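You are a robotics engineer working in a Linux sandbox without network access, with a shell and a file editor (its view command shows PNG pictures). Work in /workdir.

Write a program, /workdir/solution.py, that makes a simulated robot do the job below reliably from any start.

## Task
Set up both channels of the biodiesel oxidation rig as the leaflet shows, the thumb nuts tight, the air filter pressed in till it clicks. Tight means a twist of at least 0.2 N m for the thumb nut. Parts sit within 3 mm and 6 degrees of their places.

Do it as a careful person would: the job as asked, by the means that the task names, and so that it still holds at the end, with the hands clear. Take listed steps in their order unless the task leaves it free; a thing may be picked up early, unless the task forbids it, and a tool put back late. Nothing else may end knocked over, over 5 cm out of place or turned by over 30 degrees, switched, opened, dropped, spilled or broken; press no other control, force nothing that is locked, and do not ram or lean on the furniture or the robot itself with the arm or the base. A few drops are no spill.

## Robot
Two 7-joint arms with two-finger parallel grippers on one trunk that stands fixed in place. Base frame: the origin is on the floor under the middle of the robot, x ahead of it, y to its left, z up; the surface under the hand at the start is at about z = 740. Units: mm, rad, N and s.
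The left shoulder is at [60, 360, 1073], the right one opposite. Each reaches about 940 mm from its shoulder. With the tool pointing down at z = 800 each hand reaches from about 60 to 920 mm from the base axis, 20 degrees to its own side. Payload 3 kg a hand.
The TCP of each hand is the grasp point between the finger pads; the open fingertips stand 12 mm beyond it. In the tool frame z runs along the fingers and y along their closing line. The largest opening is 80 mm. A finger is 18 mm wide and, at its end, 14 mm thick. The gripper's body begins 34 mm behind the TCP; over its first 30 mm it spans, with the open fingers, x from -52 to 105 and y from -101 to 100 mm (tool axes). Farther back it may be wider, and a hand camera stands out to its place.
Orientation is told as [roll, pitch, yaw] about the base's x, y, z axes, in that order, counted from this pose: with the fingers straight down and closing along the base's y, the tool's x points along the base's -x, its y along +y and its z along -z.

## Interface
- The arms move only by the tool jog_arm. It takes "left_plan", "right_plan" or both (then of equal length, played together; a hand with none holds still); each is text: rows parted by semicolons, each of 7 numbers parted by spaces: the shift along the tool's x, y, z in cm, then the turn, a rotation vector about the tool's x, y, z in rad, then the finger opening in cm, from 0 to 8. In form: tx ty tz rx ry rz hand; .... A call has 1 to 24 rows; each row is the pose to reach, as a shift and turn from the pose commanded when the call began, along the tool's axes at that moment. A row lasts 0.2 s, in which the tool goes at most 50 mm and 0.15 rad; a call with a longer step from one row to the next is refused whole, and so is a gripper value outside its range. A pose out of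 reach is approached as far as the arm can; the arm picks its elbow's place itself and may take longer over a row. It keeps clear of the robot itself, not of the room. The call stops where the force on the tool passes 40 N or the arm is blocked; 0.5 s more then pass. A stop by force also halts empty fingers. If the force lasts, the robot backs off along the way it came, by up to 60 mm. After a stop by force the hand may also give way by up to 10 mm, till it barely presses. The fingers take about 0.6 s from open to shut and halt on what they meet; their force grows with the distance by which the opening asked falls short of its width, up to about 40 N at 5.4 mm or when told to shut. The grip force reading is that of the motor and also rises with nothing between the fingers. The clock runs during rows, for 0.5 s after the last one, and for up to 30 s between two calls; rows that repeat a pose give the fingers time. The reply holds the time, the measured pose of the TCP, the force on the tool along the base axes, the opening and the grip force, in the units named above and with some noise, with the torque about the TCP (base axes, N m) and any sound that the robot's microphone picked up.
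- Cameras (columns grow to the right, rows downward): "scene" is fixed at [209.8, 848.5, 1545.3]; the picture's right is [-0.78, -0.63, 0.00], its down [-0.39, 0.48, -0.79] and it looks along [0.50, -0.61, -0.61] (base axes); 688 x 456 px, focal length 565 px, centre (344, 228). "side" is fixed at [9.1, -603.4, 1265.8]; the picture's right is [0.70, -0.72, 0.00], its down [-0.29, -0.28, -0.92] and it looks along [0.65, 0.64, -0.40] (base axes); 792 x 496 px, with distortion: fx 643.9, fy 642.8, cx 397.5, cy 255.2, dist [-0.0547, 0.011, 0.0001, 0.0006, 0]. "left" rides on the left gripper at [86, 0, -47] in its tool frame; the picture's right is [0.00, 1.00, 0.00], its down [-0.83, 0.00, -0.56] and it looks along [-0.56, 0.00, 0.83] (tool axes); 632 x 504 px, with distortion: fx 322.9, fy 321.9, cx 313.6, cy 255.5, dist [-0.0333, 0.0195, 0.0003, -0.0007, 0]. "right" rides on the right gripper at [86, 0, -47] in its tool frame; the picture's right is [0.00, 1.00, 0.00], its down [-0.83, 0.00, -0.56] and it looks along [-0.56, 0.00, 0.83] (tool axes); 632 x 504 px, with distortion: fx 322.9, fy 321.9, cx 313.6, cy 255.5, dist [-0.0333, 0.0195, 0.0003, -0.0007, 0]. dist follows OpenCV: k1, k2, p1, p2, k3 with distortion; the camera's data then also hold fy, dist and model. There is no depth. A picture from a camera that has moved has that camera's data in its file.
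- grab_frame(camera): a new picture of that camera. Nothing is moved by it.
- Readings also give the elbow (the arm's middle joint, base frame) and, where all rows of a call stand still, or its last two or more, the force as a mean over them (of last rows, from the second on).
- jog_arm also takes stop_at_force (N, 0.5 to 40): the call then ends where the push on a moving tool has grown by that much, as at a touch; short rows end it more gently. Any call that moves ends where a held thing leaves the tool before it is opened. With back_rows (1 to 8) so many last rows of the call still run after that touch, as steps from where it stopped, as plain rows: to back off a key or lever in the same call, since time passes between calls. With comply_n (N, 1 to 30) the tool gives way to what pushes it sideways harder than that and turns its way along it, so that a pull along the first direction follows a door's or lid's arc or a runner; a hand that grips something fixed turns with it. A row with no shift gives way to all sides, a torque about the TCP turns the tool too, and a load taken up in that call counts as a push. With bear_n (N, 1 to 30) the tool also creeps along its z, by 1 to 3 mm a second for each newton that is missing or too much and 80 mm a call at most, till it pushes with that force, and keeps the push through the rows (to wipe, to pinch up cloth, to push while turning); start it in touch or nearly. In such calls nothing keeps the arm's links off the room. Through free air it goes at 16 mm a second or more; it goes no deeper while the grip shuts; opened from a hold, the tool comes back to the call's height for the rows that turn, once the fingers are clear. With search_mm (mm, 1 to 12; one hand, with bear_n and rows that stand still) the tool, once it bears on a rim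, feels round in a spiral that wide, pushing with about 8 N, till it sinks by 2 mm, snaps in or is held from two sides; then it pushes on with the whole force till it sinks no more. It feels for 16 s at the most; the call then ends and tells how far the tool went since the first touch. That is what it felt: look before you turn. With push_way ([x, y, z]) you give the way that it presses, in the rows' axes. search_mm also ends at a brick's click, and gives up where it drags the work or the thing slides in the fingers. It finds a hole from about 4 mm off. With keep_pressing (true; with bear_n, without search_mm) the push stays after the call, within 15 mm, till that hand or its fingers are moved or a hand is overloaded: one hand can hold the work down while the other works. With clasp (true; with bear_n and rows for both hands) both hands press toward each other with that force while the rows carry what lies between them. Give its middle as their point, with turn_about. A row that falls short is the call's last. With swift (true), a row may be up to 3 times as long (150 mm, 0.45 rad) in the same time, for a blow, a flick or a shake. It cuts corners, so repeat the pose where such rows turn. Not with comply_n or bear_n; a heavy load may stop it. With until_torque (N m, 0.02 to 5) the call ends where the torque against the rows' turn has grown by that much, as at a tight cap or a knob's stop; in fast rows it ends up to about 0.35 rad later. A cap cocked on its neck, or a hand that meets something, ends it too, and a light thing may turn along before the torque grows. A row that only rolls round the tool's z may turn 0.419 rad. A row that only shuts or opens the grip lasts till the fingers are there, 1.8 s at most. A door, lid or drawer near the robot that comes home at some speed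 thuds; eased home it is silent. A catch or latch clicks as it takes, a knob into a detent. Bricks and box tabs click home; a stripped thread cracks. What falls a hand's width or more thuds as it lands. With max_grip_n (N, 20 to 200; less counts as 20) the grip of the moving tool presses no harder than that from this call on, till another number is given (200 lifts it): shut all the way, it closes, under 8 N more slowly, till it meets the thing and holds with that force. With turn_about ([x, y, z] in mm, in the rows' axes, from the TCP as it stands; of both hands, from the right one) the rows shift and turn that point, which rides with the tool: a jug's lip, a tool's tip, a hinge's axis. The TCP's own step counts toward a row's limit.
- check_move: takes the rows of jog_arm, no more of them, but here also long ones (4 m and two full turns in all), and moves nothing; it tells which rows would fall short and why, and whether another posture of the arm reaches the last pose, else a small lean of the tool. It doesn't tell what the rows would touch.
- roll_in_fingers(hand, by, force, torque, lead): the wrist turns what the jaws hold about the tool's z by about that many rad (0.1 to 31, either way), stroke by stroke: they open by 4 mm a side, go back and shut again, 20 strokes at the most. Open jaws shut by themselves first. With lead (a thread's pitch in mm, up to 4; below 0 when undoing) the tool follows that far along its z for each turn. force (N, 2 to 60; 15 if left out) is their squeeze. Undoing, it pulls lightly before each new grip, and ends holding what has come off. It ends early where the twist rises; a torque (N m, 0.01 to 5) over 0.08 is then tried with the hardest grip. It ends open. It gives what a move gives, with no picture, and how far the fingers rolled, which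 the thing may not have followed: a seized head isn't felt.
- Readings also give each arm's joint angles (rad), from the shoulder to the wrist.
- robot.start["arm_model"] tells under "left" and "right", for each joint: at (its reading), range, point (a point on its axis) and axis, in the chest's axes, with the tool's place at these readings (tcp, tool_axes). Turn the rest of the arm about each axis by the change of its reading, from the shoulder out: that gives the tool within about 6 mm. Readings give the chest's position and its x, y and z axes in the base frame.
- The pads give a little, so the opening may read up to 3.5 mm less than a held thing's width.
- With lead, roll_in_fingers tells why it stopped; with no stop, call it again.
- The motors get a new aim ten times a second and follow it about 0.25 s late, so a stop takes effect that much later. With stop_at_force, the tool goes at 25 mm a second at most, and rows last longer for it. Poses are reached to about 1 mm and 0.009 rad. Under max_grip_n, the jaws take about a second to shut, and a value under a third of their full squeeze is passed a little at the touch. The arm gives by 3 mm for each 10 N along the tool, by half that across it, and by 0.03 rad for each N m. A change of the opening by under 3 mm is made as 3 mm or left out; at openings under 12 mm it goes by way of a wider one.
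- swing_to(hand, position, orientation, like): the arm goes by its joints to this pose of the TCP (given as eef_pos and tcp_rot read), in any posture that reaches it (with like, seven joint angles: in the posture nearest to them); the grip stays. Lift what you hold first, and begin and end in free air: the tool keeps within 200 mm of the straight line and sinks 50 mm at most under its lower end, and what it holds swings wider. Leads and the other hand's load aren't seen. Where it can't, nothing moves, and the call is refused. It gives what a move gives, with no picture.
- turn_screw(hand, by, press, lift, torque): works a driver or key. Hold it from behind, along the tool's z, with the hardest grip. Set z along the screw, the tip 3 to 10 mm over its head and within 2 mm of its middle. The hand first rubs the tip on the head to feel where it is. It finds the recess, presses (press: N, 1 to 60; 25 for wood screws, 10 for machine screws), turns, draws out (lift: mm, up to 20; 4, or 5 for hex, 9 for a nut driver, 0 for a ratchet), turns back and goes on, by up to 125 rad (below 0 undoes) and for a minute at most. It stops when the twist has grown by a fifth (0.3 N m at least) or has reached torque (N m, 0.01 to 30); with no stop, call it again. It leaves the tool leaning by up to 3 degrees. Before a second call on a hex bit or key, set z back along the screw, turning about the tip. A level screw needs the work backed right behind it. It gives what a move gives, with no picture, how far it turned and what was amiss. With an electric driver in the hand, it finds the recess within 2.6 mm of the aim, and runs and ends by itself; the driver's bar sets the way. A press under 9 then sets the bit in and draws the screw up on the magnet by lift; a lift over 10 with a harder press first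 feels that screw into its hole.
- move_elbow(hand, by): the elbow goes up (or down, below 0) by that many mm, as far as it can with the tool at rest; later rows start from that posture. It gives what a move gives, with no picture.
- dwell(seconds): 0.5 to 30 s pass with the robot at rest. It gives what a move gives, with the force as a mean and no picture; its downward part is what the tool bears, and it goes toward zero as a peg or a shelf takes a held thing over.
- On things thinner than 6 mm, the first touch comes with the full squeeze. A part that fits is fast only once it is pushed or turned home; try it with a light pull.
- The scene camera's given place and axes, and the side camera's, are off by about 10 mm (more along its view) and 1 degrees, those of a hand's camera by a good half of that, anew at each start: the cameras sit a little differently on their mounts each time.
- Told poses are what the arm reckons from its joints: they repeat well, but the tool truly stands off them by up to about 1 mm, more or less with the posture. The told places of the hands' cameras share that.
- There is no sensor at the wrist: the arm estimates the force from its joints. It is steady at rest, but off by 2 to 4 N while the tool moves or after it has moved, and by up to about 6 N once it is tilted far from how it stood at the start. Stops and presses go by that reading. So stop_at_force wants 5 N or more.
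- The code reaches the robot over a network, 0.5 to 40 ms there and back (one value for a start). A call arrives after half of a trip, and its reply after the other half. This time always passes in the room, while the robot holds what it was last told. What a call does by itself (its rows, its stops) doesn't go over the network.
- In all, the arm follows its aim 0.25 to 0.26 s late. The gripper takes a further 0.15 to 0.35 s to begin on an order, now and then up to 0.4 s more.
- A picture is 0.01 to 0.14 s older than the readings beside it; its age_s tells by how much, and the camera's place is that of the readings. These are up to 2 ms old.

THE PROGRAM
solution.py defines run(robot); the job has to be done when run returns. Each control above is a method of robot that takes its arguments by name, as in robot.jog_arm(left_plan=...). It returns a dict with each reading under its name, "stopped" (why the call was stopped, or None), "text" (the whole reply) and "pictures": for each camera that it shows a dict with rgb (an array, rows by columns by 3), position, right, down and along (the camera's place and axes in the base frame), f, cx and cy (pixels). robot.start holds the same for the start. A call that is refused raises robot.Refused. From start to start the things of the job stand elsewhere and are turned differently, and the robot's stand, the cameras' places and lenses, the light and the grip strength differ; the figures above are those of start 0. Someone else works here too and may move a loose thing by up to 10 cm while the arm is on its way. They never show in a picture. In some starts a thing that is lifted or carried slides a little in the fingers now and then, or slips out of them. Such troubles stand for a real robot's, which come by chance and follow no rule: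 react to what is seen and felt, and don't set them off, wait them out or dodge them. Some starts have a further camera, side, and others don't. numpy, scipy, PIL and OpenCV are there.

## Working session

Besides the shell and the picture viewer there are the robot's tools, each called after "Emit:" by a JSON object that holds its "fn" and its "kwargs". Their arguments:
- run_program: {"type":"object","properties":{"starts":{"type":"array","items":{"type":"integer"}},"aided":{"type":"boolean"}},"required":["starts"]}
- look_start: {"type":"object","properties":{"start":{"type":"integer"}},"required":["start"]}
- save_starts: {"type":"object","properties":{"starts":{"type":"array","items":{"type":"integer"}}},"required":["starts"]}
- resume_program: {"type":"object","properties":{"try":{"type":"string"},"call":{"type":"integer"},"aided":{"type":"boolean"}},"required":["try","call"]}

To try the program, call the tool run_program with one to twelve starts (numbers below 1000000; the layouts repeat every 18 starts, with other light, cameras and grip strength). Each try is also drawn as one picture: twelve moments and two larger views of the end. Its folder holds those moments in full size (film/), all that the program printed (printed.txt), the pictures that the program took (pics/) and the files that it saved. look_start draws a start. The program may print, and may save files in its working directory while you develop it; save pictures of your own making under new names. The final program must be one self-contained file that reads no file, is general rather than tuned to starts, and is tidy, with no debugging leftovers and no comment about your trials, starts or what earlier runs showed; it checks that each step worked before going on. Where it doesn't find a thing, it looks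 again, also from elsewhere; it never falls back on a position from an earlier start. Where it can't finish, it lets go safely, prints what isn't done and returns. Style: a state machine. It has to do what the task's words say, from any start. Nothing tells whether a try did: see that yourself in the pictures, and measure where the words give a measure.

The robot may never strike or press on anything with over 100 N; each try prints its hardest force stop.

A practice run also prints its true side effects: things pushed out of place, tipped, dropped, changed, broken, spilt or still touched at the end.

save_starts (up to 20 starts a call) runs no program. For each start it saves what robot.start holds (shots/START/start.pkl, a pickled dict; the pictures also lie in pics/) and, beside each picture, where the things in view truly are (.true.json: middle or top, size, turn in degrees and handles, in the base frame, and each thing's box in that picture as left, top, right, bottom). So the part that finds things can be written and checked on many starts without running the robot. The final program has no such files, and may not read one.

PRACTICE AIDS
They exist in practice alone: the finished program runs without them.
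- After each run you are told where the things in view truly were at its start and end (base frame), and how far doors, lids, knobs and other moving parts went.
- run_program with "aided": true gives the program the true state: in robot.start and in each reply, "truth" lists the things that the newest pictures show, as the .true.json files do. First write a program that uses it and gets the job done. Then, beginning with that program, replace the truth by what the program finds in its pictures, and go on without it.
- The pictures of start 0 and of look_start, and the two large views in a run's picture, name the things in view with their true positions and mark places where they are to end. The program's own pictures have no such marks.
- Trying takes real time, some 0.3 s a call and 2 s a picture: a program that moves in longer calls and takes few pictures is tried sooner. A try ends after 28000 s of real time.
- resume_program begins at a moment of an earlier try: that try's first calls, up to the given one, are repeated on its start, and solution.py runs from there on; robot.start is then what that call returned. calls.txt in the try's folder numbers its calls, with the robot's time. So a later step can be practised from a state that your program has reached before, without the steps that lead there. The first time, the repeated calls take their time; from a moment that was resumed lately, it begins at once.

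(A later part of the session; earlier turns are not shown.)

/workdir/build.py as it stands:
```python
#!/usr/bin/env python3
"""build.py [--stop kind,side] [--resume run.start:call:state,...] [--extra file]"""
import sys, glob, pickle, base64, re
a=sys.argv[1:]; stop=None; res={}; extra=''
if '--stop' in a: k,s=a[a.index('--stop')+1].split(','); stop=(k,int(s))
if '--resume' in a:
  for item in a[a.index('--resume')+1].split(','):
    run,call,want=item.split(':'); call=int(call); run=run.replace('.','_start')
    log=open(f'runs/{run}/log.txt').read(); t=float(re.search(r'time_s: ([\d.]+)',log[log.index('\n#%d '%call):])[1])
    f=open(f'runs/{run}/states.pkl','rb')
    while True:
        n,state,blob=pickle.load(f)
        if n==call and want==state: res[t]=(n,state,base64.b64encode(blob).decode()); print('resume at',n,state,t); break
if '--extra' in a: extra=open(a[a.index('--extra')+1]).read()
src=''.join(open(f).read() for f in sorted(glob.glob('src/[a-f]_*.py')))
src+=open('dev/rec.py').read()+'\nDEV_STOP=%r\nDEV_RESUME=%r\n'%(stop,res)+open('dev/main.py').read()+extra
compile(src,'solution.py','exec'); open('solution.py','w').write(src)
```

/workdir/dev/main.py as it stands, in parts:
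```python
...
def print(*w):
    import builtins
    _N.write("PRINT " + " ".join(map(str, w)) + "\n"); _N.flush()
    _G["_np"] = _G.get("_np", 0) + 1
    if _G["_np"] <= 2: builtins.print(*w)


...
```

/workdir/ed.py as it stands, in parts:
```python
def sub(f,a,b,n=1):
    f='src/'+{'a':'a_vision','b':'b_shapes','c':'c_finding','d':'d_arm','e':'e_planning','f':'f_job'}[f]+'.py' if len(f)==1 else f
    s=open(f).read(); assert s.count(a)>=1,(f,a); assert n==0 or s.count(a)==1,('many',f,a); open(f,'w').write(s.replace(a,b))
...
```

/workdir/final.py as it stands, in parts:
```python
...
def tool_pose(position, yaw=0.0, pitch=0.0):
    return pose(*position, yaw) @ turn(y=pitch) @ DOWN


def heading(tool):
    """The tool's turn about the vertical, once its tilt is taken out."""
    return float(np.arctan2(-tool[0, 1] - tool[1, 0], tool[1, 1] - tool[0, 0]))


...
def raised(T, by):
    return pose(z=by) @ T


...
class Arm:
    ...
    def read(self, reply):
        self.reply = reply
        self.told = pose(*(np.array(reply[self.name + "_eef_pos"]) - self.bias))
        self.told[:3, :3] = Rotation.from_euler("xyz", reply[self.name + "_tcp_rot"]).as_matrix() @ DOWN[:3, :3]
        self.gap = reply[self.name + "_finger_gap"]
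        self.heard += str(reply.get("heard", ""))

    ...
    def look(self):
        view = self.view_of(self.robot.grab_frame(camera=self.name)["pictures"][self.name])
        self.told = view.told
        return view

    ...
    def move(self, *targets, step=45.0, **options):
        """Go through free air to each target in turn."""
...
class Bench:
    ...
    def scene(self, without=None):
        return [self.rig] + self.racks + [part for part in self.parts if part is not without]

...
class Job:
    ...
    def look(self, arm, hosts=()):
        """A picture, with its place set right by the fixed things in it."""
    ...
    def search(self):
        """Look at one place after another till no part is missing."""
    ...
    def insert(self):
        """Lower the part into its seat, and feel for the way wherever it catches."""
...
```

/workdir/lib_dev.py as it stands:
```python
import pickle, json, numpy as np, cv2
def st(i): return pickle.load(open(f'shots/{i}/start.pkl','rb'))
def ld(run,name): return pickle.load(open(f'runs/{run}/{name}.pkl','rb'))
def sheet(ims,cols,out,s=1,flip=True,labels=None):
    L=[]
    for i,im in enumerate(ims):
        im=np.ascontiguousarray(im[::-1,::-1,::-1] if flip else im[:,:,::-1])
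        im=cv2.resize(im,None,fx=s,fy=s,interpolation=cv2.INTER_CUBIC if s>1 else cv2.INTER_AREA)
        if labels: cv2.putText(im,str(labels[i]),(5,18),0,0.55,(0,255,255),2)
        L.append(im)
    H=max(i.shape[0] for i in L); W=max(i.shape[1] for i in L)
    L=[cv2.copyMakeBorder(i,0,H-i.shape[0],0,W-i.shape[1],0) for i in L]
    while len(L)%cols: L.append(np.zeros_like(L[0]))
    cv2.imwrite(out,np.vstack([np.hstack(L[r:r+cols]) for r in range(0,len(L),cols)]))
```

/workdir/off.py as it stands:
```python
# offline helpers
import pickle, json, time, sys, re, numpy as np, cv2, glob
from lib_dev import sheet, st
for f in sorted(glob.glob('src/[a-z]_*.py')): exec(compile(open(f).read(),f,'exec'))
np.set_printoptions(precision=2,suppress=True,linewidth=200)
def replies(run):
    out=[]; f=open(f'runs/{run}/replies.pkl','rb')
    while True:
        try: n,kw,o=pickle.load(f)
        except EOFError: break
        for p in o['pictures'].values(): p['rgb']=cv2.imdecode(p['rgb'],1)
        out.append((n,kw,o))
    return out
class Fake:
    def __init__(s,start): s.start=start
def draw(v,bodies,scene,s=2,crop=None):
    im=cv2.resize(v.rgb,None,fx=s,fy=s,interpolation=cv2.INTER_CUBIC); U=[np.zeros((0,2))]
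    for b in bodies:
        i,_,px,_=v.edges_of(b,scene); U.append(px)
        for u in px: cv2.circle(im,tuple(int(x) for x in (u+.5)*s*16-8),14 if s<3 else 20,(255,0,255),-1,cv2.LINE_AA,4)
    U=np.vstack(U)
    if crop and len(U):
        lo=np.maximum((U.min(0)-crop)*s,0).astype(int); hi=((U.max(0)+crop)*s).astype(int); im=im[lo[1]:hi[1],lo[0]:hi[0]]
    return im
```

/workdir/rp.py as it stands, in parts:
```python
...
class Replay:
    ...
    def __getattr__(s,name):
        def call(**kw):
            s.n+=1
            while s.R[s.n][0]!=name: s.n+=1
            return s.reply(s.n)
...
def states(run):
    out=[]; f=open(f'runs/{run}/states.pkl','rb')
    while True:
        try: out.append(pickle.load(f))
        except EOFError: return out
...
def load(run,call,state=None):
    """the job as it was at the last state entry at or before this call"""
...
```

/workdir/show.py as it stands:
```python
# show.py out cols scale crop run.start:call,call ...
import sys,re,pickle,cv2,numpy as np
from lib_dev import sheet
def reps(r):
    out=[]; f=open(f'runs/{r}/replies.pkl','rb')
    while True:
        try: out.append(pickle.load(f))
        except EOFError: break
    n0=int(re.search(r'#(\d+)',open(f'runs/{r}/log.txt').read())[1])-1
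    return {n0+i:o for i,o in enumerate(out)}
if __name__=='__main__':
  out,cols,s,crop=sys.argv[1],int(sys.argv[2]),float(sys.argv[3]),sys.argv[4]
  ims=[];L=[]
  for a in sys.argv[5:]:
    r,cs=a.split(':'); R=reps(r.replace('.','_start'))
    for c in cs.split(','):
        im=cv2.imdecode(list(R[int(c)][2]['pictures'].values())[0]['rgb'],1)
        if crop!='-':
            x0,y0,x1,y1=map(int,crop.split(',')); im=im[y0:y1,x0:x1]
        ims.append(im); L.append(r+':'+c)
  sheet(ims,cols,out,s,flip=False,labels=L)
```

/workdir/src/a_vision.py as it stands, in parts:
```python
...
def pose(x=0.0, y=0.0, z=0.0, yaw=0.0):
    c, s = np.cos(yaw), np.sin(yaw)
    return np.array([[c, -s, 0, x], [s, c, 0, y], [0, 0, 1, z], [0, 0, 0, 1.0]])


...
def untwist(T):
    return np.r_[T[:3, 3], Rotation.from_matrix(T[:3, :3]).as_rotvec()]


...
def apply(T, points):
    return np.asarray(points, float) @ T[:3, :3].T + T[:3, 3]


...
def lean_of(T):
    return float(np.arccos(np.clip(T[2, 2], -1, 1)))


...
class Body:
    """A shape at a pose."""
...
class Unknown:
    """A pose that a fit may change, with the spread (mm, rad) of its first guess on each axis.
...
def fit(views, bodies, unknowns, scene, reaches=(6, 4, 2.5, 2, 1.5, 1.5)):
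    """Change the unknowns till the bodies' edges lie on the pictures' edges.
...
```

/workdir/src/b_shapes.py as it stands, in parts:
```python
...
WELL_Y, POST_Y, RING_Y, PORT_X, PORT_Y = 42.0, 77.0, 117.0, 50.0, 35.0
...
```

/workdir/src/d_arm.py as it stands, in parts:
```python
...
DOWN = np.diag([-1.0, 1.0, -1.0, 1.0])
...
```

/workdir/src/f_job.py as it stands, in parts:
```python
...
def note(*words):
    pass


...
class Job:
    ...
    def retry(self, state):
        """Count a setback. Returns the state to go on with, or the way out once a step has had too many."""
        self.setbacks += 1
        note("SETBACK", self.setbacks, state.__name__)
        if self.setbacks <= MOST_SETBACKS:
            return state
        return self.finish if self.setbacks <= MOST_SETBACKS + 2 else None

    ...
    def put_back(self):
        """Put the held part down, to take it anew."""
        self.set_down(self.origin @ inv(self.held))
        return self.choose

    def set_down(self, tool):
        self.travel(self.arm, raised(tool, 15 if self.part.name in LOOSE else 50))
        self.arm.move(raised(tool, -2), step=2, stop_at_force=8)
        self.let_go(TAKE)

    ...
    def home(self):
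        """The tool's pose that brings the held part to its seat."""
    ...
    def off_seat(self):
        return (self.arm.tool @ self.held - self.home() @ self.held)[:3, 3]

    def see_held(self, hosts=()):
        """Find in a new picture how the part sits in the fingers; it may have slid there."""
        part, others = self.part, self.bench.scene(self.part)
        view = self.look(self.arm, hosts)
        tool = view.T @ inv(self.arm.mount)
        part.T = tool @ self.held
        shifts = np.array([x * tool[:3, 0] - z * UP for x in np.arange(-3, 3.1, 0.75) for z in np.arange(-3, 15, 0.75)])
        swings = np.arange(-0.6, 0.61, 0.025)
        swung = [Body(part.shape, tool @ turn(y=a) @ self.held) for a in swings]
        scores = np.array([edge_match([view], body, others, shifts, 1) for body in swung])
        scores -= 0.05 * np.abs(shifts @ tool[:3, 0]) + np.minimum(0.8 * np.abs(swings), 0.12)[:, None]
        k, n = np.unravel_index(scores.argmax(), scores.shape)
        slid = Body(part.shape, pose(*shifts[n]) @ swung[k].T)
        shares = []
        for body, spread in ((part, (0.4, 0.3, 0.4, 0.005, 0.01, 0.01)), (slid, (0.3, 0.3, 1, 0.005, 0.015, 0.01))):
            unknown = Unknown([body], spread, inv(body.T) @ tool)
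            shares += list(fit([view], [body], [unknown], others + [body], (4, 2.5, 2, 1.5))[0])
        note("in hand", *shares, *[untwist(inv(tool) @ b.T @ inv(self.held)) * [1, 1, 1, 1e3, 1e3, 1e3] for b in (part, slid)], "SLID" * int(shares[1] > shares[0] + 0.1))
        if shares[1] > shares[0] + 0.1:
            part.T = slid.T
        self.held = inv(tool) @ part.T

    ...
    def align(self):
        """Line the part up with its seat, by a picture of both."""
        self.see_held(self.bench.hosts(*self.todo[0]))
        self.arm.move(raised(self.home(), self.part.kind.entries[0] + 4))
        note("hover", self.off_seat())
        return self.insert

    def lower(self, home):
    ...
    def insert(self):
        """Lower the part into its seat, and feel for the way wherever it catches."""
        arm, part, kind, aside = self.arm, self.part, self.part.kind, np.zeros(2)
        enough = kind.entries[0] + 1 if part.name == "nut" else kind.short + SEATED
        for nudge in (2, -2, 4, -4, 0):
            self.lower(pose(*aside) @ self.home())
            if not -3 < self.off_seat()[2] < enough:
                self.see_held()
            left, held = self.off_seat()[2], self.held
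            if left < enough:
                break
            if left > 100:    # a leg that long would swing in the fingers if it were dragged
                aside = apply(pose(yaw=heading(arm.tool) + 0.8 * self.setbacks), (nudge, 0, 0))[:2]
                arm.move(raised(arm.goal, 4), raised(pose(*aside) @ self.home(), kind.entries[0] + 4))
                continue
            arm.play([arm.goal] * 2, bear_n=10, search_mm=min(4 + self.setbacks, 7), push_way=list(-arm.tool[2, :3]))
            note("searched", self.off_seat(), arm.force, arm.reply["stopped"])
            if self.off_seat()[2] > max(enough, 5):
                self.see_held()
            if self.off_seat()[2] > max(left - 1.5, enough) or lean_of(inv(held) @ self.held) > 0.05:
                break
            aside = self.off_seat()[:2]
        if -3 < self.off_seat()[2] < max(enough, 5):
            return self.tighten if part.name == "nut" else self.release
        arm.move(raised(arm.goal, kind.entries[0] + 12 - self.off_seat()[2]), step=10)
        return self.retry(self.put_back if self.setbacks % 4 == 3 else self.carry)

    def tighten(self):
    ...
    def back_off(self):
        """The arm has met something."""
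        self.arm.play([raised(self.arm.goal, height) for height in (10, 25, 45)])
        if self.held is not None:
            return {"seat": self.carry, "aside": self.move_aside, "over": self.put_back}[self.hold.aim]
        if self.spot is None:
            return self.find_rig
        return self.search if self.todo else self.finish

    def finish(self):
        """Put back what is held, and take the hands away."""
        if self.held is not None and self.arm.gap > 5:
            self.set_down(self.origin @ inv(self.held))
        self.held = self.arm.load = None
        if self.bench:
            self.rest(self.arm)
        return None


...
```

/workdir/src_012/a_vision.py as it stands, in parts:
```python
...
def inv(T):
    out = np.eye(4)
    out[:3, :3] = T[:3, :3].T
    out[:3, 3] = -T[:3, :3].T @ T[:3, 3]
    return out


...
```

```bash
cd /workdir && python3 - <<'E'
from ed import *
sub('f','''        """Put the held part down, to take it anew."""
        self.set_down(self.origin @ inv(self.held))
        return self.choose
''','''        """Put the held part down, to take it anew. One that has swung comes level on the bench."""
        tool = self.origin @ inv(self.held)
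        self.set_down(tool_pose(tool[:3, 3], heading(tool)) if self.has_swung() else tool)
        self.part.T = self.origin
        return self.choose
''')
sub('f','''    def see_held(self, hosts=()):''','''    def has_swung(self):
        """Whether a flat part has swung in the fingers by more than the hand may lean to make up for it."""
        return self.part.kind.flat and self.hold.aim == "seat" and lean_of(DOWN @ self.held) > 0.15

    def see_held(self, hosts=()):''')
sub('f','''        self.arm.move(raised(self.home(), self.part.kind.entries[0] + 4))
        note("hover", self.off_seat())
        return self.insert
''','''        if self.has_swung():
            return self.retry(self.put_back)
        self.arm.move(raised(self.home(), self.part.kind.entries[0] + 4))
        note("hover", self.off_seat())
        return self.insert if self.off_seat()[2] < self.part.kind.entries[0] + 10 else self.retry(self.put_back)
''')
sub('f','''            if left < enough:
                break
''','''            if left < enough or self.has_swung():
                break
''')
sub('f','''        return self.retry(self.put_back if self.setbacks % 4 == 3 else self.carry)
''','''        return self.retry(self.put_back if self.has_swung() or self.setbacks % 4 == 3 else self.carry)
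''')
sub('f','''        if self.held is not None and self.arm.gap > 5:
            self.set_down(self.origin @ inv(self.held))
''','''        if self.held is not None and self.arm.gap > 5:
            self.put_back()
''')
sub('f','''        if self.held is not None:
            return {"seat": self.carry, "aside": self.move_aside, "over": self.put_back}[self.hold.aim]
''','''        if self.held is not None:
            again = {"seat": self.carry, "aside": self.move_aside, "over": self.put_back}[self.hold.aim]
            return self.put_back if self.setbacks % 3 == 0 else again
''')
E
grep -n "def insert" -A32 src/f_job.py; python3 - <<'E'
exec(open('/workdir/rp.py').read())
print([(s[0],s[1]) for s in states('026_start103') if 150<s[0]<162]); print([(s[0],s[1]) for s in states('026_start101') if 168<s[0]<178])
E
```

```text
681:    def insert(self):
682-        """Lower the part into its seat, and feel for the way wherever it catches."""
683-        arm, part, kind, aside = self.arm, self.part, self.part.kind, np.zeros(2)
684-        enough = kind.entries[0] + 1 if part.name == "nut" else kind.short + SEATED
685-        for nudge in (2, -2, 4, -4, 0):
686-            self.lower(pose(*aside) @ self.home())
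687-            if not -3 < self.off_seat()[2] < enough:
688-                self.see_held()
689-            left, held = self.off_seat()[2], self.held
690-            if left < enough or self.has_swung():
691-                break
692-            if left > 100:    # a leg that long would swing in the fingers if it were dragged
693-                aside = apply(pose(yaw=heading(arm.tool) + 0.8 * self.setbacks), (nudge, 0, 0))[:2]
694-                arm.move(raised(arm.goal, 4), raised(pose(*aside) @ self.home(), kind.entries[0] + 4))
695-                continue
696-            arm.play([arm.goal] * 2, bear_n=10, search_mm=min(4 + self.setbacks, 7), push_way=list(-arm.tool[2, :3]))
697-            note("searched", self.off_seat(), arm.force, arm.reply["stopped"])
698-            if self.off_seat()[2] > max(enough, 5):
699-                self.see_held()
700-            if self.off_seat()[2] > max(left - 1.5, enough) or lean_of(inv(held) @ self.held) > 0.05:
701-                break
702-            aside = self.off_seat()[:2]
703-        if -3 < self.off_seat()[2] < max(enough, 5):
704-            return self.tighten if part.name == "nut" else self.release
705-        arm.move(raised(arm.goal, kind.entries[0] + 12 - self.off_seat()[2]), step=10)
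706-        return self.retry(self.put_back if self.has_swung() or self.setbacks % 4 == 3 else self.carry)
707-
708-    def tighten(self):
709-        """Run the nut down its stud till the twist is reached."""
710-        arm, tight, height = self.arm, False, self.off_seat()[2]
711-        arm.load = None
712-        while not tight and height > -3:
713-            arm.read(self.robot.roll_in_fingers(hand=arm.name, by=16, force=15, torque=NUT_TORQUE, lead=THREAD_PITCH))
[(152, 'carry'), (153, 'align'), (155, 'insert'), (160, 'carry'), (161, 'align')]
[(169, 'carry'), (170, 'align'), (172, 'insert'), (177, 'back_off')]
```

```bash
cd /workdir && python3 build.py --stop nut,-1 --resume 026.103:155:insert,026.101:172:insert
```

```text
resume at 155 insert 267.1
resume at 172 insert 299.7
```

Emit:
{"fn": "resume_program", "kwargs": {"try": "026_start103", "call": 155}}

```text
start 103: the program ran to its end; ended at 528 s after 155 calls; force stops 0; side effects: none; picture: runs/027_start103/film.png
truly, at the start (base frame, mm): heat sleeve middle [665.0, 243.0, 769.0], turned -82.0 degrees; reaction tube middle [775.0, 407.0, 806.0], turned -90.0 degrees; measuring cup middle [671.0, 421.0, 775.0], turned -60.0 degrees; cup cover middle [581.0, 280.0, 752.0], turned -102.0 degrees; tube head middle [587.0, 181.0, 747.0], turned 119.0 degrees; air lance middle [780.0, 300.0, 817.0], turned 0.0 degrees; electrode middle [757.0, -160.0, 788.0], turned -90.0 degrees; vapour bridge middle [807.0, -190.0, 796.0], turned -90.0 degrees; heat sleeve middle [685.0, -133.0, 769.0], turned -97.0 degrees; reaction tube middle [775.0, 347.0, 806.0], turned -90.0 degrees; measuring cup middle [603.0, -292.0, 775.0], turned -99.0 degrees; cup cover middle [599.0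, -190.0, 752.0], turned 113.0 degrees; tube head middle [557.0, -94.0, 747.0], turned -74.0 degrees; air lance middle [780.0, 258.0, 817.0], turned 0.0 degrees; electrode middle [757.0, -210.0, 788.0], turned -90.0 degrees; vapour bridge middle [807.0, -290.0, 796.0], turned -90.0 degrees
truly, at the end (base frame, mm): heat sleeve middle [725.0, 92.0, 779.0], turned -119.0 degrees; reaction tube middle [725.0, 92.0, 813.0], turned -158.0 degrees; measuring cup middle [726.0, 167.0, 830.0], turned -118.0 degrees; cup cover middle [726.0, 156.0, 870.0], turned -90.0 degrees; tube head middle [724.0, 105.0, 874.0], turned 90.0 degrees; air lance middle [780.0, 300.0, 817.0], turned 0.0 degrees; electrode middle [757.0, -160.0, 788.0], turned -90.0 degrees; vapour bridge middle [807.0, -190.0, 796.0], turned -90.0 degrees; heat sleeve middle [725.0, 8.0, 779.0], turned -128.0 degrees; reaction tube middle [725.0, 8.0, 813.0], turned -73.0 degrees; measuring cup middle [726.0, -67.0, 830.0], turned -58.0 degrees; cup cover middle [726.0, -56.0, 870.0], turned 91.0 degrees; tube head middle [725.0, -5.0, 874.0], turned -91.0 degrees; air lance middle [780.0, 258.0, 817.0], turned 0.0 degrees; electrode middle [757.0, -210.0, 788.0], turned -90.0 degrees; vapour bridge middle [807.0, -290.0, 796.0], turned -90.0 degrees
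```

```bash
cd /workdir; grep -v -e " look " -e refit runs/027_start103/notes.txt | sed -e 's/  */ /g' | grep -v ' -- ' | cut -c1-140 | head -120
```

```text
 156 lowered True [-0.55 1.45 8.61] [-1.1 0.7 3. ]
 157 in hand 0.23 0.60 [-0.01 0.06 0.04 -0.07 0.03 2.32] [ -1.56 -0.05 0.18 -0.83 349.29 -2.07] SLID
 158 SETBACK 1 put_back
=== [('cover', -1)] call 162 t=279
 162 plan cover right seat 6.97 [ 603.89 -197.05 756.41] -1.16 [725.27 -65.38 874.43] -1.57 0.00
 165 located 0.93 [-1.7 -1.16 0. 0. 0. 21.56]
 167 down True [ 0.06 0.14 -0.33 -0. 0.01 0. ]
 168 gap 52.80 [ 0.9 -0.4 2.6]
 169 gripped [0.91] [184.] [ 0.77 0.88 -0.02 0. 0. 4.96] [-0.09 -0.05 0.53]
 171 in hand 0.79 0.79 [-0.02 -0.06 0.09 -0.51 0.15 -0.14] [-0.04 -0.06 0.11 -0.54 -0.03 -0.21] 
 172 hover [-0.35 0.95 30.9 ]
 173 lowered True [-0.29 0.6 10.1 ] [0.8 0.7 2.8]
 174 in hand 0.30 0.59 [-0.11 -0.01 -0.06 -0.17 -0.61 -1.49] [ -0.79 -0.03 -0.21 -1.01 268.44 0.31] SLID
 175 SETBACK 2 put_back
=== [('cover', -1)] call 179 t=304
 179 plan cover right seat 6.97 [ 606.41 -197.28 756.39] -1.14 [725.27 -65.38 874.43] -1.57 0.00
 182 located 0.88 [-1.24 -2.08 0. 0. 0. 23.38]
 184 down True [-0.16 0.22 -0.27 0. 0. -0. ]
 185 gap 52.80 [ 0.7 -0.2 2.4]
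 186 gripped [0.93] [183.] [ 0.39 0.87 -0.01 0. 0. 1.05] [-0.84 -0.07 0.08]
 187 SETBACK 3 recover
 187 SETBACK 4 search
 193 search ['cover'] [ 604.02 -188.88 781.55] 3
 193 try cover 0.90 17.51 [ 569.41 -208.82 751.5 ] 0.00
 193 try cover 0.68 12.63 [ 569.42 -208.73 750.55] 3.12
 193 try cover 0.41 5.39 [ 570.53 -208.55 752.93] 3.01
 193 found cover [ 569.41 -208.82 751.5 ] 0.00
=== [('cover', -1)] call 193 t=323
 193 plan cover right seat 6.97 [ 569.26 -219.82 756.5 ] -1.58 [725.27 -65.38 874.43] -1.57 0.00
 195 located 0.95 [0.76 0.12 0. 0. 0. 3.65]
 197 down True [ 0.47 -0.04 -0.11 0. -0. -0. ]
 198 gap 52.80 [ 0.2 -0.6 1.8]
 199 gripped [0.88] [183.] [ 1.12 0.65 -0.03 0. 0. 2.73] [-0.8 -0.08 -0.06]
 201 in hand 0.83 0.82 [-0.05 -0.06 0.2 -0.22 2.38 -0.32] [-0.07 -0.06 0.24 -0.36 2.32 -0.44] 
 202 hover [-0.31 0.47 31.51]
 203 lowered True [-0.1 0.67 10.11] [ 0. -0.6 2.3]
 204 in hand 0.30 0.58 [ 0.01 0.07 -0.03 -0.06 -0.4 2.18] [ -0.78 0.01 -0.28 -0.76 290.08 0.63] SLID
 205 SETBACK 5 put_back
=== [('cover', -1)] call 209 t=350
 209 plan cover right seat 6.97 [ 570.27 -218.41 756.47] -1.58 [725.27 -65.38 874.43] -1.57 0.00
 212 located 0.97 [ 2.18 -3.17 0. 0. 0. -18.17]
 212 SETBACK 6 choose
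=== [('cover', -1)] call 212 t=352
 212 plan cover right seat 6.97 [ 573.45 -216.26 756.47] -1.60 [725.27 -65.38 874.43] -1.57 0.00
 214 located 0.90 [-0.21 0.12 0. 0. 0. 3.03]
 216 down True [-0.24 0.28 0.07 0. 0. -0. ]
 217 gap 52.80 [0.7 0. 2.4]
 218 gripped [0.9] [183.] [ 1.72 0.45 -0.01 0. 0. 5.83] [-0.45 -0.13 -0.03]
 220 in hand 0.81 0.80 [-0.02 -0.03 0.06 -0.99 -0.38 -0.09] [-0.03 -0.03 0.08 -1.01 -0.55 -0.37] 
 221 hover [ 0.47 0.28 31. ]
 222 lowered True [-0.8 0.94 8.29] [-0.4 -0.1 2.8]
 223 in hand 0.18 0.81 [-0.02 0.1 -0. 0.06 -0.06 1.84] [ -2.42 0.08 0.58 -0.89 442.66 4.05] SLID
 224 SETBACK 7 put_back
=== [('cover', -1)] call 228 t=376
 228 plan cover right seat 6.97 [ 575.05 -216.02 756.46] -1.59 [725.27 -65.38 874.43] -1.57 0.00
 231 located 0.93 [ 1.05 1.47 0. 0. 0. 57.27]
 233 down True [-0.35 -0.26 -0.2 -0. -0. 0. ]
 234 gap 52.80 [ 1.2 -0.2 2.3]
 235 gripped [0.87] [183.] [ 1.33 0.97 -0.03 0. 0. 2.19] [-0.23 -0.08 0.13]
 237 in hand 0.75 0.82 [ 0.02 -0.14 0.06 -0.67 -7.79 -9.05] [ -0.02 -0.15 0.15 -0.86 -12.59 -10.34] 
 238 hover [ 0.29 0.38 31.49]
 239 lowered True [0.01 0.18 5.69] [-0.1 0. 1.6]
 240 in hand 0.26 0.70 [ 0.12 0.08 0.05 0.17 -1.22 0.42] [ -0.79 -0.08 0.18 -0.48 116.12 -6.95] SLID
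 241 searched [-1.36 0.37 0.32] [0.2 1. 1.1] stopped in row 2 (right hand): it sank and bears again, or is held from two sides; the commande
 242 lowered True [-1.18 0.06 0.12] [ 0.6 -1. 2.2]
 245 check 0.93 206.00 [ 0.77 -0.62 -0.14 -3.47 0.34 23.79]
=== [('cover', 1)] call 245 t=402
 245 plan cover left seat 6.77 [584.01 292.6 756.43] 1.36 [725.82 168.62 874.43] 1.57 0.00
 248 located 0.85 [ 0.22 -0.57 0. 0. 0. -1.82]
 250 down True [ 0.04 -0.08 0.05 -0. -0. 0. ]
 251 gap 52.80 [2.8 2. 2.7]
 252 gripped [0.96] [186.] [-0.63 -0.99 -0.02 0. 0. 1.71] [ 1.32 0.66 -0.3 ]
 254 in hand 0.91 0.91 [-0.04 0.02 0.11 0.24 1.73 -0.39] [-0.05 0.01 0.13 0.21 1.91 -0.44] 
 255 hover [-0.26 -0.16 30.86]
 256 lowered True [ 0.03 -0.43 0.16] [0.9 1.2 1.2]
 259 check 0.85 207.00 [-0.28 0.58 -0.17 -1.28 -2.29 -2.29]
=== [('head', 1)] call 259 t=425
 259 plan head left seat 5.90 [594. 171.98 756.93] -0.82 [725.64 93.62 882.93] -1.33 0.00
 261 located 0.94 [ 0.13 0.19 0. 0. 0. -4.94]
 263 down True [-0.57 -0.11 0.04 -0. 0. 0. ]
 264 gap 36.80 [3.6 2.1 2. ]
 265 gripped [0.94] [136.] [ 0.89 1.12 0. 0. 0. 11.6 ] [ 0.31 0.66 -0.09]
 267 in hand 0.93 0.94 [-0.01 0.07 0.04 -0.12 -0.02 -0.33] [-0.02 0.07 0.05 -0.14 -0.14 -0.3 ] 
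 268 hover [-0.06 -0.12 22.96]
 269 lowered True [ 0.32 -0.3 3.87] [1.5 1.3 2.7]
 270 in hand 0.91 0.91 [ 0.06 0.05 -0.06 0.14 -3.83 -0.26] [ 0.01 0.04 0.03 0.11 -8.17 0.23] 
 271 searched [-1.56 -0.57 -0.13] [0.4 2. 0.7] stopped in row 2 (left hand): it sank and bears again, or is held from two sides; the command
 272 lowered True [-0.57 -0.83 -0.13] [0.3 1.8 0.5]
 275 check 0.94 151.00 [ 0.3 0.4 -0.14 1.15 -0.33 -3.96]
=== [('head', -1)] call 275 t=458
 275 plan head right seat 6.14 [553.63 -79.84 756.93] 1.62 [725.44 9.62 882.93] 1.33 0.00
 278 located 0.99 [-0.34 0.22 0. 0. 0. 4.78]
 280 down True [-0.38 -0.27 -0.03 0. -0. -0. ]
 281 gap 36.80 [ 1.2 -0.2 2.9]
 282 gripped [0.85] [133.] [ 1.94 0.14 0.02 0. 0. -25.39] [-1.24 -0.07 0.39]
 284 in hand 0.87 0.91 [-0.01 -0.03 -0.09 0.04 -5.65 2.01] [ -0.05 -0.08 0.03 0.25 -22.02 -2.88] 
 285 hover [-0.04 0.2 23.19]
 286 lowered True [-1.13 1.2 4.79] [-2.7 2.3 2.3]
 287 in hand 0.27 0.86 [ 0.07 0.03 0.08 -0.01 -0.17 0.96] [ -0.82 -0.07 -0.57 0.25 180.34 -4.38] SLID
 288 SETBACK 1 put_back
=== [('head', -1)] call 292 t=487
 292 plan head right seat 6.14 [555.71 -79.27 756.95] 1.60 [725.44 9.62 882.93] 1.33 0.00
 295 located 0.98 [ 1.55 1.65 0. 0. 0. 30.37]
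 297 down True [ 0.02 0.44 0.22 0. -0. -0. ]
 298 gap 36.80 [ 0.4 -0.5 1. ]
 299 gripped [0.8] [133.] [ 1.13 -0.6 -0.02 0. 0. -6.27] [-0.99 -0.08 -0.12]
 301 in hand 0.82 0.82 [-0.11 -0.01 0.1 0.21 0.98 1.24] [-0.08 -0.02 0.11 0.29 1.99 1.05] 
 302 hover [ 0.39 0.3 22.97]
 303 lowered True [-0.06 0.85 4.07] [-0.6 -0.6 1.5]
 304 in hand 0.38 0.68 [-0.04 -0.1 0.05 0.19 3.2 -2.25] [-0.07 0.04 -0.12 0.16 52.75 1.62] SLID
 305 searched [-1.6 0.45 0.01] [9. 3.8 6.3] None
 306 lowered True [-1.61 0.97 -0.36] [ 1. -0.2 0.6]
 309 check 0.95 152.00 [ 0.22 0.12 -0.07 -2.17 -4.01 -7.02]
=== [('nut', -1)] call 309 t=524
```

```bash
cd /workdir && cat > o21.py <<'E'
# free fits of the held plate and of the rig in align pictures: how does the ear-stud offset change?
exec(open('rp.py').read())
import os
out=[]
for run in sys.argv[1:]:
    name=run.replace('.','_start'); S=states(name); L=open(f'runs/{name}/notes.txt').read().split('\n')
    for n,st,_ in S:
        if st!='align' or name.startswith('027'): continue
        job=load(run,n,'align')
        if job.part.name not in('cover','head'): continue
        views=[]; look=job.look; job.look=lambda *a:(views.append(look(*a)),views[-1])[1]
        job.see_held(); v=views[0]; p=job.part; ear=40 if p.name=='cover' else 35; side=job.todo[0][1]
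        rig=job.bench.rig; scene=job.bench.scene()
        seat=job.bench.seat(*job.todo[0])
        def rel(pT,rT): return inv(seat)[:3,:3]@(apply(pT,(ear,0,7))-apply(rT,(0,side*POST_Y,152)))
        base=rel(p.T,rig.T)
        b=Body(p.shape,p.T); sc=[x for x in scene if x is not p]+[b]
        (s1,),_=fit([v],[b],[Unknown([b],(2,2,2,.05,.05,.05))],sc,(3,2,1.5,1.5,1.5))
        r=Body(rig.shape,rig.T); sc=[x for x in scene if x is not rig]+[r]
        (s2,),_=fit([v],[r],[Unknown([r],(2,2,2,.02,.02,.02),pose(0,side*POST_Y,120))],sc,(3,2,1.5,1.5,1.5))
        low=[l for l in L if l.split()[:2]==[str(n+3),'lowered']]
        print(run,n,p.name,side,job.arm.name[0],'part %.2f'%s1,rel(b.T,rig.T)-base,(untwist(inv(p.T)@b.T)[3:]*1e3).round(),'rig %.2f'%s2,rel(p.T,r.T)-base,(untwist(inv(rig.T)@r.T)[3:]*1e3).round(),'| sum',(rel(b.T,r.T)-base)[:2],re.findall(r'\[.*?\]',low[0])[0] if low else '',flush=True)
E
python3 o21.py 026.103 026.101 026.100 026.102 026.104 026.105 026.106 026.107 2>&1 | sed -e 's/  */ /g' | awk '!(/026.103/ && $2>165)'; grep calibrated runs/026*/notes.txt | sed -e 's/  */ /g' | cut -c6-140
```

```text
026.103 153 cover -1 r part 0.83 [-0.09 -0.04 -0.11] [-3. 1. -1.] rig 0.82 [-0.09 -0.09 0.31] [-3. -2. -0.] | sum [-0.18 -0.13] [-0.45 1.45 8.51]
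026.103 161 cover -1 r part 0.89 [-0.16 0.11 -0.06] [-5. -1. 8.] rig 0.66 [ 0.08 -0.15 0.15] [-1. -2. 2.] | sum [-0.08 -0.04] [-0.63 0.95 9.86]
Traceback (most recent call last):
 File "/workdir/o21.py", line 12, in <module>
 job.see_held(); v=views[0]; p=job.part; ear=40 if p.name=='cover' else 35; side=job.todo[0][1]
 ~~~~~~~~~~~~^^
 File "src/f_job.py", line 636, in see_held
 view = self.look(self.arm, hosts)
 File "/workdir/o21.py", line 11, in <lambda>
 views=[]; look=job.look; job.look=lambda *a:(views.append(look(*a)),views[-1])[1]
 ~~~~^^^^
 File "src/f_job.py", line 312, in look
 view = arm.look()
 File "src/d_arm.py", line 96, in look
 view = self.view_of(self.robot.grab_frame(camera=self.name)["pictures"][self.name])
 ~~~~~~~~~~~~~~~~~~~~~^^^^^^^^^^^^^^^^^^
 File "<string>", line 12, in call
KeyError: 230
026_start100/notes.txt: 9 calibrated 4 [ 4.74 -0.76 -5.55 -0. 0.01 0. ] [723.7 49.97 739.75 0. 0. -0. ]
026_start100/notes.txt: 22 calibrated 4 [-5.03 -0.43 1.3 -0.01 -0. -0. ] [724.74 49.61 740.02 0. 0. 0. ]
026_start101/notes.txt: 9 calibrated 4 [-1.92 -4.96 5.58 -0.01 0.01 -0. ] [724.81 50.35 740.26 0. 0. -0. ]
026_start101/notes.txt: 22 calibrated 4 [-2.35 -1.74 13.54 -0.01 0. -0. ] [724.61 49.78 740.33 0. 0. -0. ]
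026_start102/notes.txt: 9 calibrated 4 [ 0.44 1.4 -6.22 0. -0. 0.01] [727.1 50.37 739.74 0. 0. -0. ]
026_start102/notes.txt: 22 calibrated 4 [ 2.78 3.58 -9.66 -0. -0. 0. ] [725.61 50.72 739.94 0. 0. 0. ]
026_start103/notes.txt: 9 calibrated 4 [ 5.74 4.61 -9.01 -0. -0.01 0.01] [725.54 51.62 739.93 0. 0. -0. ]
026_start103/notes.txt: 22 calibrated 4 [ 3.17 7.83 10.57 -0.01 0.01 0. ] [724.57 50.46 740.42 0. 0. 0. ]
026_start104/notes.txt: 9 calibrated 4 [ 3.25 -2.96 4.81 0.01 0. -0.01] [725.89 49.49 739.78 0. 0. -0. ]
026_start104/notes.txt: 22 calibrated 4 [ 1.55 1.74 -3.36 -0.01 0.01 -0. ] [725.97 49.78 740.06 0. 0. -0. ]
026_start105/notes.txt: 9 calibrated 4 [ 3.44 -4.69 6.24 0.01 -0. -0. ] [724.34 50.17 740.22 0. 0. -0. ]
026_start105/notes.txt: 22 calibrated 4 [-1.66 -3.53 -5.02 -0.01 0. -0. ] [724.27 49.21 739.85 0. 0. 0. ]
026_start106/notes.txt: 9 calibrated 4 [ 2. -8.02 -3.35 0.01 -0. -0. ] [724.36 51.19 739.95 0. 0. -0. ]
026_start106/notes.txt: 22 calibrated 4 [-3.5 -0.87 -1.14 -0.01 -0. -0. ] [723.68 50.35 740.26 0. 0. 0. ]
026_start107/notes.txt: 9 calibrated 4 [ 1.03 -1.35 11.88 -0. 0. 0. ] [723.66 49.35 739.98 0. 0. -0. ]
026_start107/notes.txt: 22 calibrated 4 [-2.96 -2.66 -1.82 0.01 -0. -0. ] [725. 49.4 740.08 0. 0. 0.01]
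```

```bash
cd /workdir && cat show.py | head -20; sed -i 's/while s.R\[s.n\]\[0\]!=name: s.n+=1/while s.R[s.n][0]!=name if s.n in s.R else s.n<2000: s.n+=1/' rp.py; sed -i "s/if st!='align' or name.startswith('027'): continue/if st!='align' or (name=='026_start103' and n>165) or (name=='026_start101' and n>175): continue/" o21.py; python3 o21.py 026.101 026.100 026.102 026.104 026.105 026.106 026.107 2>&1 | sed -e 's/  */ /g'
```

```text
# show.py out cols scale crop run.start:call,call ...
import sys,re,pickle,cv2,numpy as np
from lib_dev import sheet
def reps(r):
    out=[]; f=open(f'runs/{r}/replies.pkl','rb')
    while True:
        try: out.append(pickle.load(f))
        except EOFError: break
    n0=int(re.search(r'#(\d+)',open(f'runs/{r}/log.txt').read())[1])-1
    return {n0+i:o for i,o in enumerate(out)}
if __name__=='__main__':
  out,cols,s,crop=sys.argv[1],int(sys.argv[2]),float(sys.argv[3]),sys.argv[4]
  ims=[];L=[]
  for a in sys.argv[5:]:
    r,cs=a.split(':'); R=reps(r.replace('.','_start'))
    for c in cs.split(','):
        im=cv2.imdecode(list(R[int(c)][2]['pictures'].values())[0]['rgb'],1)
        if crop!='-':
            x0,y0,x1,y1=map(int,crop.split(',')); im=im[y0:y1,x0:x1]
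        ims.append(im); L.append(r+':'+c)
026.101 153 cover -1 r part 0.88 [-0.09 -0.07 -0.04] [-5. -0. 1.] rig 0.75 [ 0.08 -0.04 -0.04] [ 0. -1. 2.] | sum [-0.01 -0.11] [ 0.15 -0.15 3.81]
026.101 170 cover 1 l part 0.88 [-0.95 0.46 -1.42] [ 3. 20. 18.] rig 0.72 [0.25 0.08 0.06] [-2. -1. -4.] | sum [-0.7 0.54] [-0.69 -1.39 10.83]
026.100 154 cover -1 r part 0.89 [-0.15 -0. -0.19] [2. 2. 0.] rig 0.72 [0.14 0.04 0.21] [1. 1. 1.] | sum [-0.01 0.04] [ 0.62 0.41 -0.15]
026.100 168 cover 1 l part 0.86 [0.13 0.01 0.15] [ 0. -1. 2.] rig 0.75 [0. 0.05 0.08] [ 1. 0. -2.] | sum [0.13 0.06] [ 0.35 -0.37 -0.03]
026.100 192 head 1 l part 0.94 [-0.89 -0.21 -0.81] [ 1. 7. -1.] rig 0.89 [ 0.03 0.05 -0.03] [0. 1. 0.] | sum [-0.87 -0.15] [0.6 0.04 4.29]
026.100 229 head -1 r part 0.82 [-0.61 0.06 -0.43] [-1. 1. -2.] rig 0.97 [-0.18 -0.01 0.18] [3. 0. 0.] | sum [-0.79 0.05] [ 0.16 -0.35 3.95]
026.102 165 cover -1 r part 0.95 [-0.14 0.03 -0.12] [1. 0. 1.] rig 0.80 [ 0.11 -0.04 0.01] [ 0. -0. 2.] | sum [-0.04 -0. ] [0.6 0.23 0.44]
026.102 179 cover 1 l part 0.84 [-0.07 0.04 -0.05] [3. 0. 1.] rig 0.73 [0.12 0.08 0.2 ] [-1. 0. -2.] | sum [0.05 0.11] [ 0.3 -0.02 0.32]
026.102 203 head 1 l part 0.90 [-0.73 -0.24 -0.68] [-11. 4. 3.] rig 0.89 [ 0.17 0.21 -0.07] [1. 3. 0.] | sum [-0.56 -0.03] [ 0.51 -0.2 4.56]
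026.102 230 head -1 r part 0.94 [ 0.22 0.32 -0.23] [-2. 10. 15.] rig 0.98 [ 0.03 -0.03 0.11] [ 1. -0. 0.] | sum [0.25 0.29] [ 0.38 -0.04 3.34]
026.104 152 cover -1 r part 0.90 [-0.23 0.08 -0.21] [-1. 1. 2.] rig 0.78 [ 0.19 -0.04 0.13] [ 3. -1. 3.] | sum [-0.03 0.03] [-0.04 0.32 4.27]
026.104 169 cover 1 l part 0.85 [0.22 0.04 0.25] [ 2. -2. 2.] rig 0.73 [ 0.09 0.18 -0.02] [-1. -2. -3.] | sum [0.31 0.21] [ 0.07 -0.28 4.37]
026.104 186 head 1 l part 0.83 [-0.92 -0.41 -0.54] [ 6. 3. -3.] rig 0.78 [0.2 0.07 0.07] [ 1. 0. -0.] | sum [-0.71 -0.33] [ 0.52 -0.28 6.99]
026.104 213 head -1 r part 0.91 [-0.8 0.28 -0.55] [-6. 0. 1.] rig 0.97 [ 0.05 -0.03 0.25] [ 2. -1. -0.] | sum [-0.74 0.25] [-0.05 -0.14 7.23]
026.105 152 cover -1 r part 0.92 [0.14 0.03 0.14] [ 7. -0. -2.] rig 0.76 [-0.1 -0.09 0.07] [-3. -1. 2.] | sum [ 0.04 -0.06] [ 0.38 -0.07 -0.4 ]
026.105 166 cover 1 l part 0.83 [-0.2 0.09 -0.12] [ 2. -0. 1.] rig 0.75 [0.22 0.02 0.1 ] [-3. -1. -1.] | sum [0.01 0.11] [-0.35 -0.64 4.19]
026.105 183 head 1 l part 0.96 [-1.26 -0.34 -0.97] [-2. 9. -1.] rig 0.88 [-0.06 -0.09 0.06] [-2. -1. 0.] | sum [-1.32 -0.44] [0.22 0.02 4.01]
026.105 210 head -1 r part 0.87 [ 0.62 0.32 -0.14] [ 0. 11. 13.] rig 0.96 [ 0.31 -0.3 0.09] [-0. 3. -0.] | sum [0.94 0.02] [-0.05 0.71 2.21]
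026.106 153 cover -1 r part 0.85 [0.03 0.04 0.04] [ 1. -0. 2.] rig 0.75 [ 0.1 0. -0.15] [1. 0. 2.] | sum [0.13 0.04] [ 0.66 -0.1 0.21]
026.106 167 cover 1 l part 0.90 [0.06 0. 0.11] [ 0. -2. 0.] rig 0.74 [0.19 0.04 0.25] [-1. -1. -2.] | sum [0.24 0.04] [0.2 0.11 0.02]
026.106 191 head 1 l part 0.92 [-1.01 -0.26 -0.74] [-4. 6. -0.] rig 0.90 [ 0.06 0.05 -0.01] [0. 1. 0.] | sum [-0.95 -0.2 ] [-0.18 0.25 3.9 ]
026.106 208 head -1 r part 0.91 [-0.21 0.07 -0.27] [1. 4. 0.] rig 0.93 [-0.12 0.03 -0.12] [ 2. 1. -0.] | sum [-0.33 0.1 ] [0.23 0.65 0.28]
026.107 155 cover -1 r part 0.90 [-0.19 -0.03 -0.2 ] [-2. 1. 0.] rig 0.67 [ 0.05 -0.26 -0.02] [-1. -4. 3.] | sum [-0.14 -0.29] [ 0.16 -0.3 4.26]
026.107 182 cover 1 l part 0.81 [0.13 0.03 0.15] [ 1. -1. 2.] rig 0.76 [ 0.14 -0.04 -0.03] [-2. 1. -2.] | sum [ 0.27 -0.02] [ 0.01 -0.04 0.39]
026.107 206 head 1 l part 0.85 [-0.7 -0.42 -0.6 ] [ 1. 7. -6.] rig 0.85 [ 0.03 0.04 -0.03] [0. 1. 0.] | sum [-0.67 -0.37] [0.33 0.18 4.07]
026.107 222 head -1 r part 0.81 [-0.69 -0.42 -0.37] [ 2. -0. -8.] rig 0.85 [-0.11 -0.16 0.31] [3. 1. 1.] | sum [-0.8 -0.58] [ 0.09 -0. 4.3 ]
```

```bash
cd /workdir && cat > /tmp/g.py <<'E'
import glob,re,sys
sys.path.insert(0,'.')
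for d in sorted(glob.glob('runs/01[5]_*')+glob.glob('runs/026_*')+glob.glob('runs/012_*')):
    log=open(d+'/log.txt').read(); L=open(d+'/notes.txt').read().split('\n'); cur=None; out=[]
    for l in L:
        w=l.split()
        if l.startswith('==='): cur=re.findall(r"'(\w+)', (-?\d)",l); cur=cur[0] if cur else None
        if cur and cur[0]=='cover' and len(w)>2 and w[1]=='hover':
            i=log.index('\n#%s '%w[0]); blk=log[i:i+1500]; arm='left' if 'left_plan' in blk[:60] else 'right'
            out.append('%s %s/%s'%(arm[0],re.search(arm+r'_grasp_force: ([\d.]+)',blk)[1],re.search(arm+r'_finger_gap: ([\d.]+)',blk)[1]))
    print(d,out[:3])
E
python3 /tmp/g.py; python3 show.py v/a.png 3 2 170,100,480,420 027.103:171,174,201,204,237,240
```

```text
runs/012_start1 ['r 29.6/53.0', 'l 28.9/53.0']
runs/012_start10 []
runs/012_start11 []
runs/012_start12 ['r 24.8/53.2', 'l 24.4/53.2']
runs/012_start16 ['r 26.4/53.1', 'l 25.6/53.1']
runs/012_start17 ['r 33.0/53.0', 'l 32.8/53.0']
runs/012_start2 []
runs/012_start7 ['r 40.0/52.9', 'l 39.5/53.1']
runs/015_start1 ['r 28.6/53.0', 'l 28.9/53.0']
runs/015_start10 ['r 44.0/52.9', 'l 43.9/52.9']
runs/015_start14 ['r 43.2/53.0', 'l 43.0/53.0']
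runs/015_start15 ['r 36.3/52.9', 'l 35.9/53.3']
runs/026_start100 ['r 37.0/53.0', 'l 36.8/53.0']
runs/026_start101 ['r 31.8/53.0', 'l 31.8/53.3', 'l 31.6/53.3']
runs/026_start102 ['r 47.7/52.6', 'l 47.1/53.0']
runs/026_start103 ['r 40.0/52.8', 'r 40.0/53.2', 'r 39.8/53.2']
runs/026_start104 ['r 40.5/52.9', 'l 40.7/52.9']
runs/026_start105 ['r 31.8/53.0', 'l 32.3/53.0']
runs/026_start106 ['r 40.7/52.9', 'l 40.7/53.0']
runs/026_start107 ['r 42.7/52.9', 'l 43.0/52.9']
```

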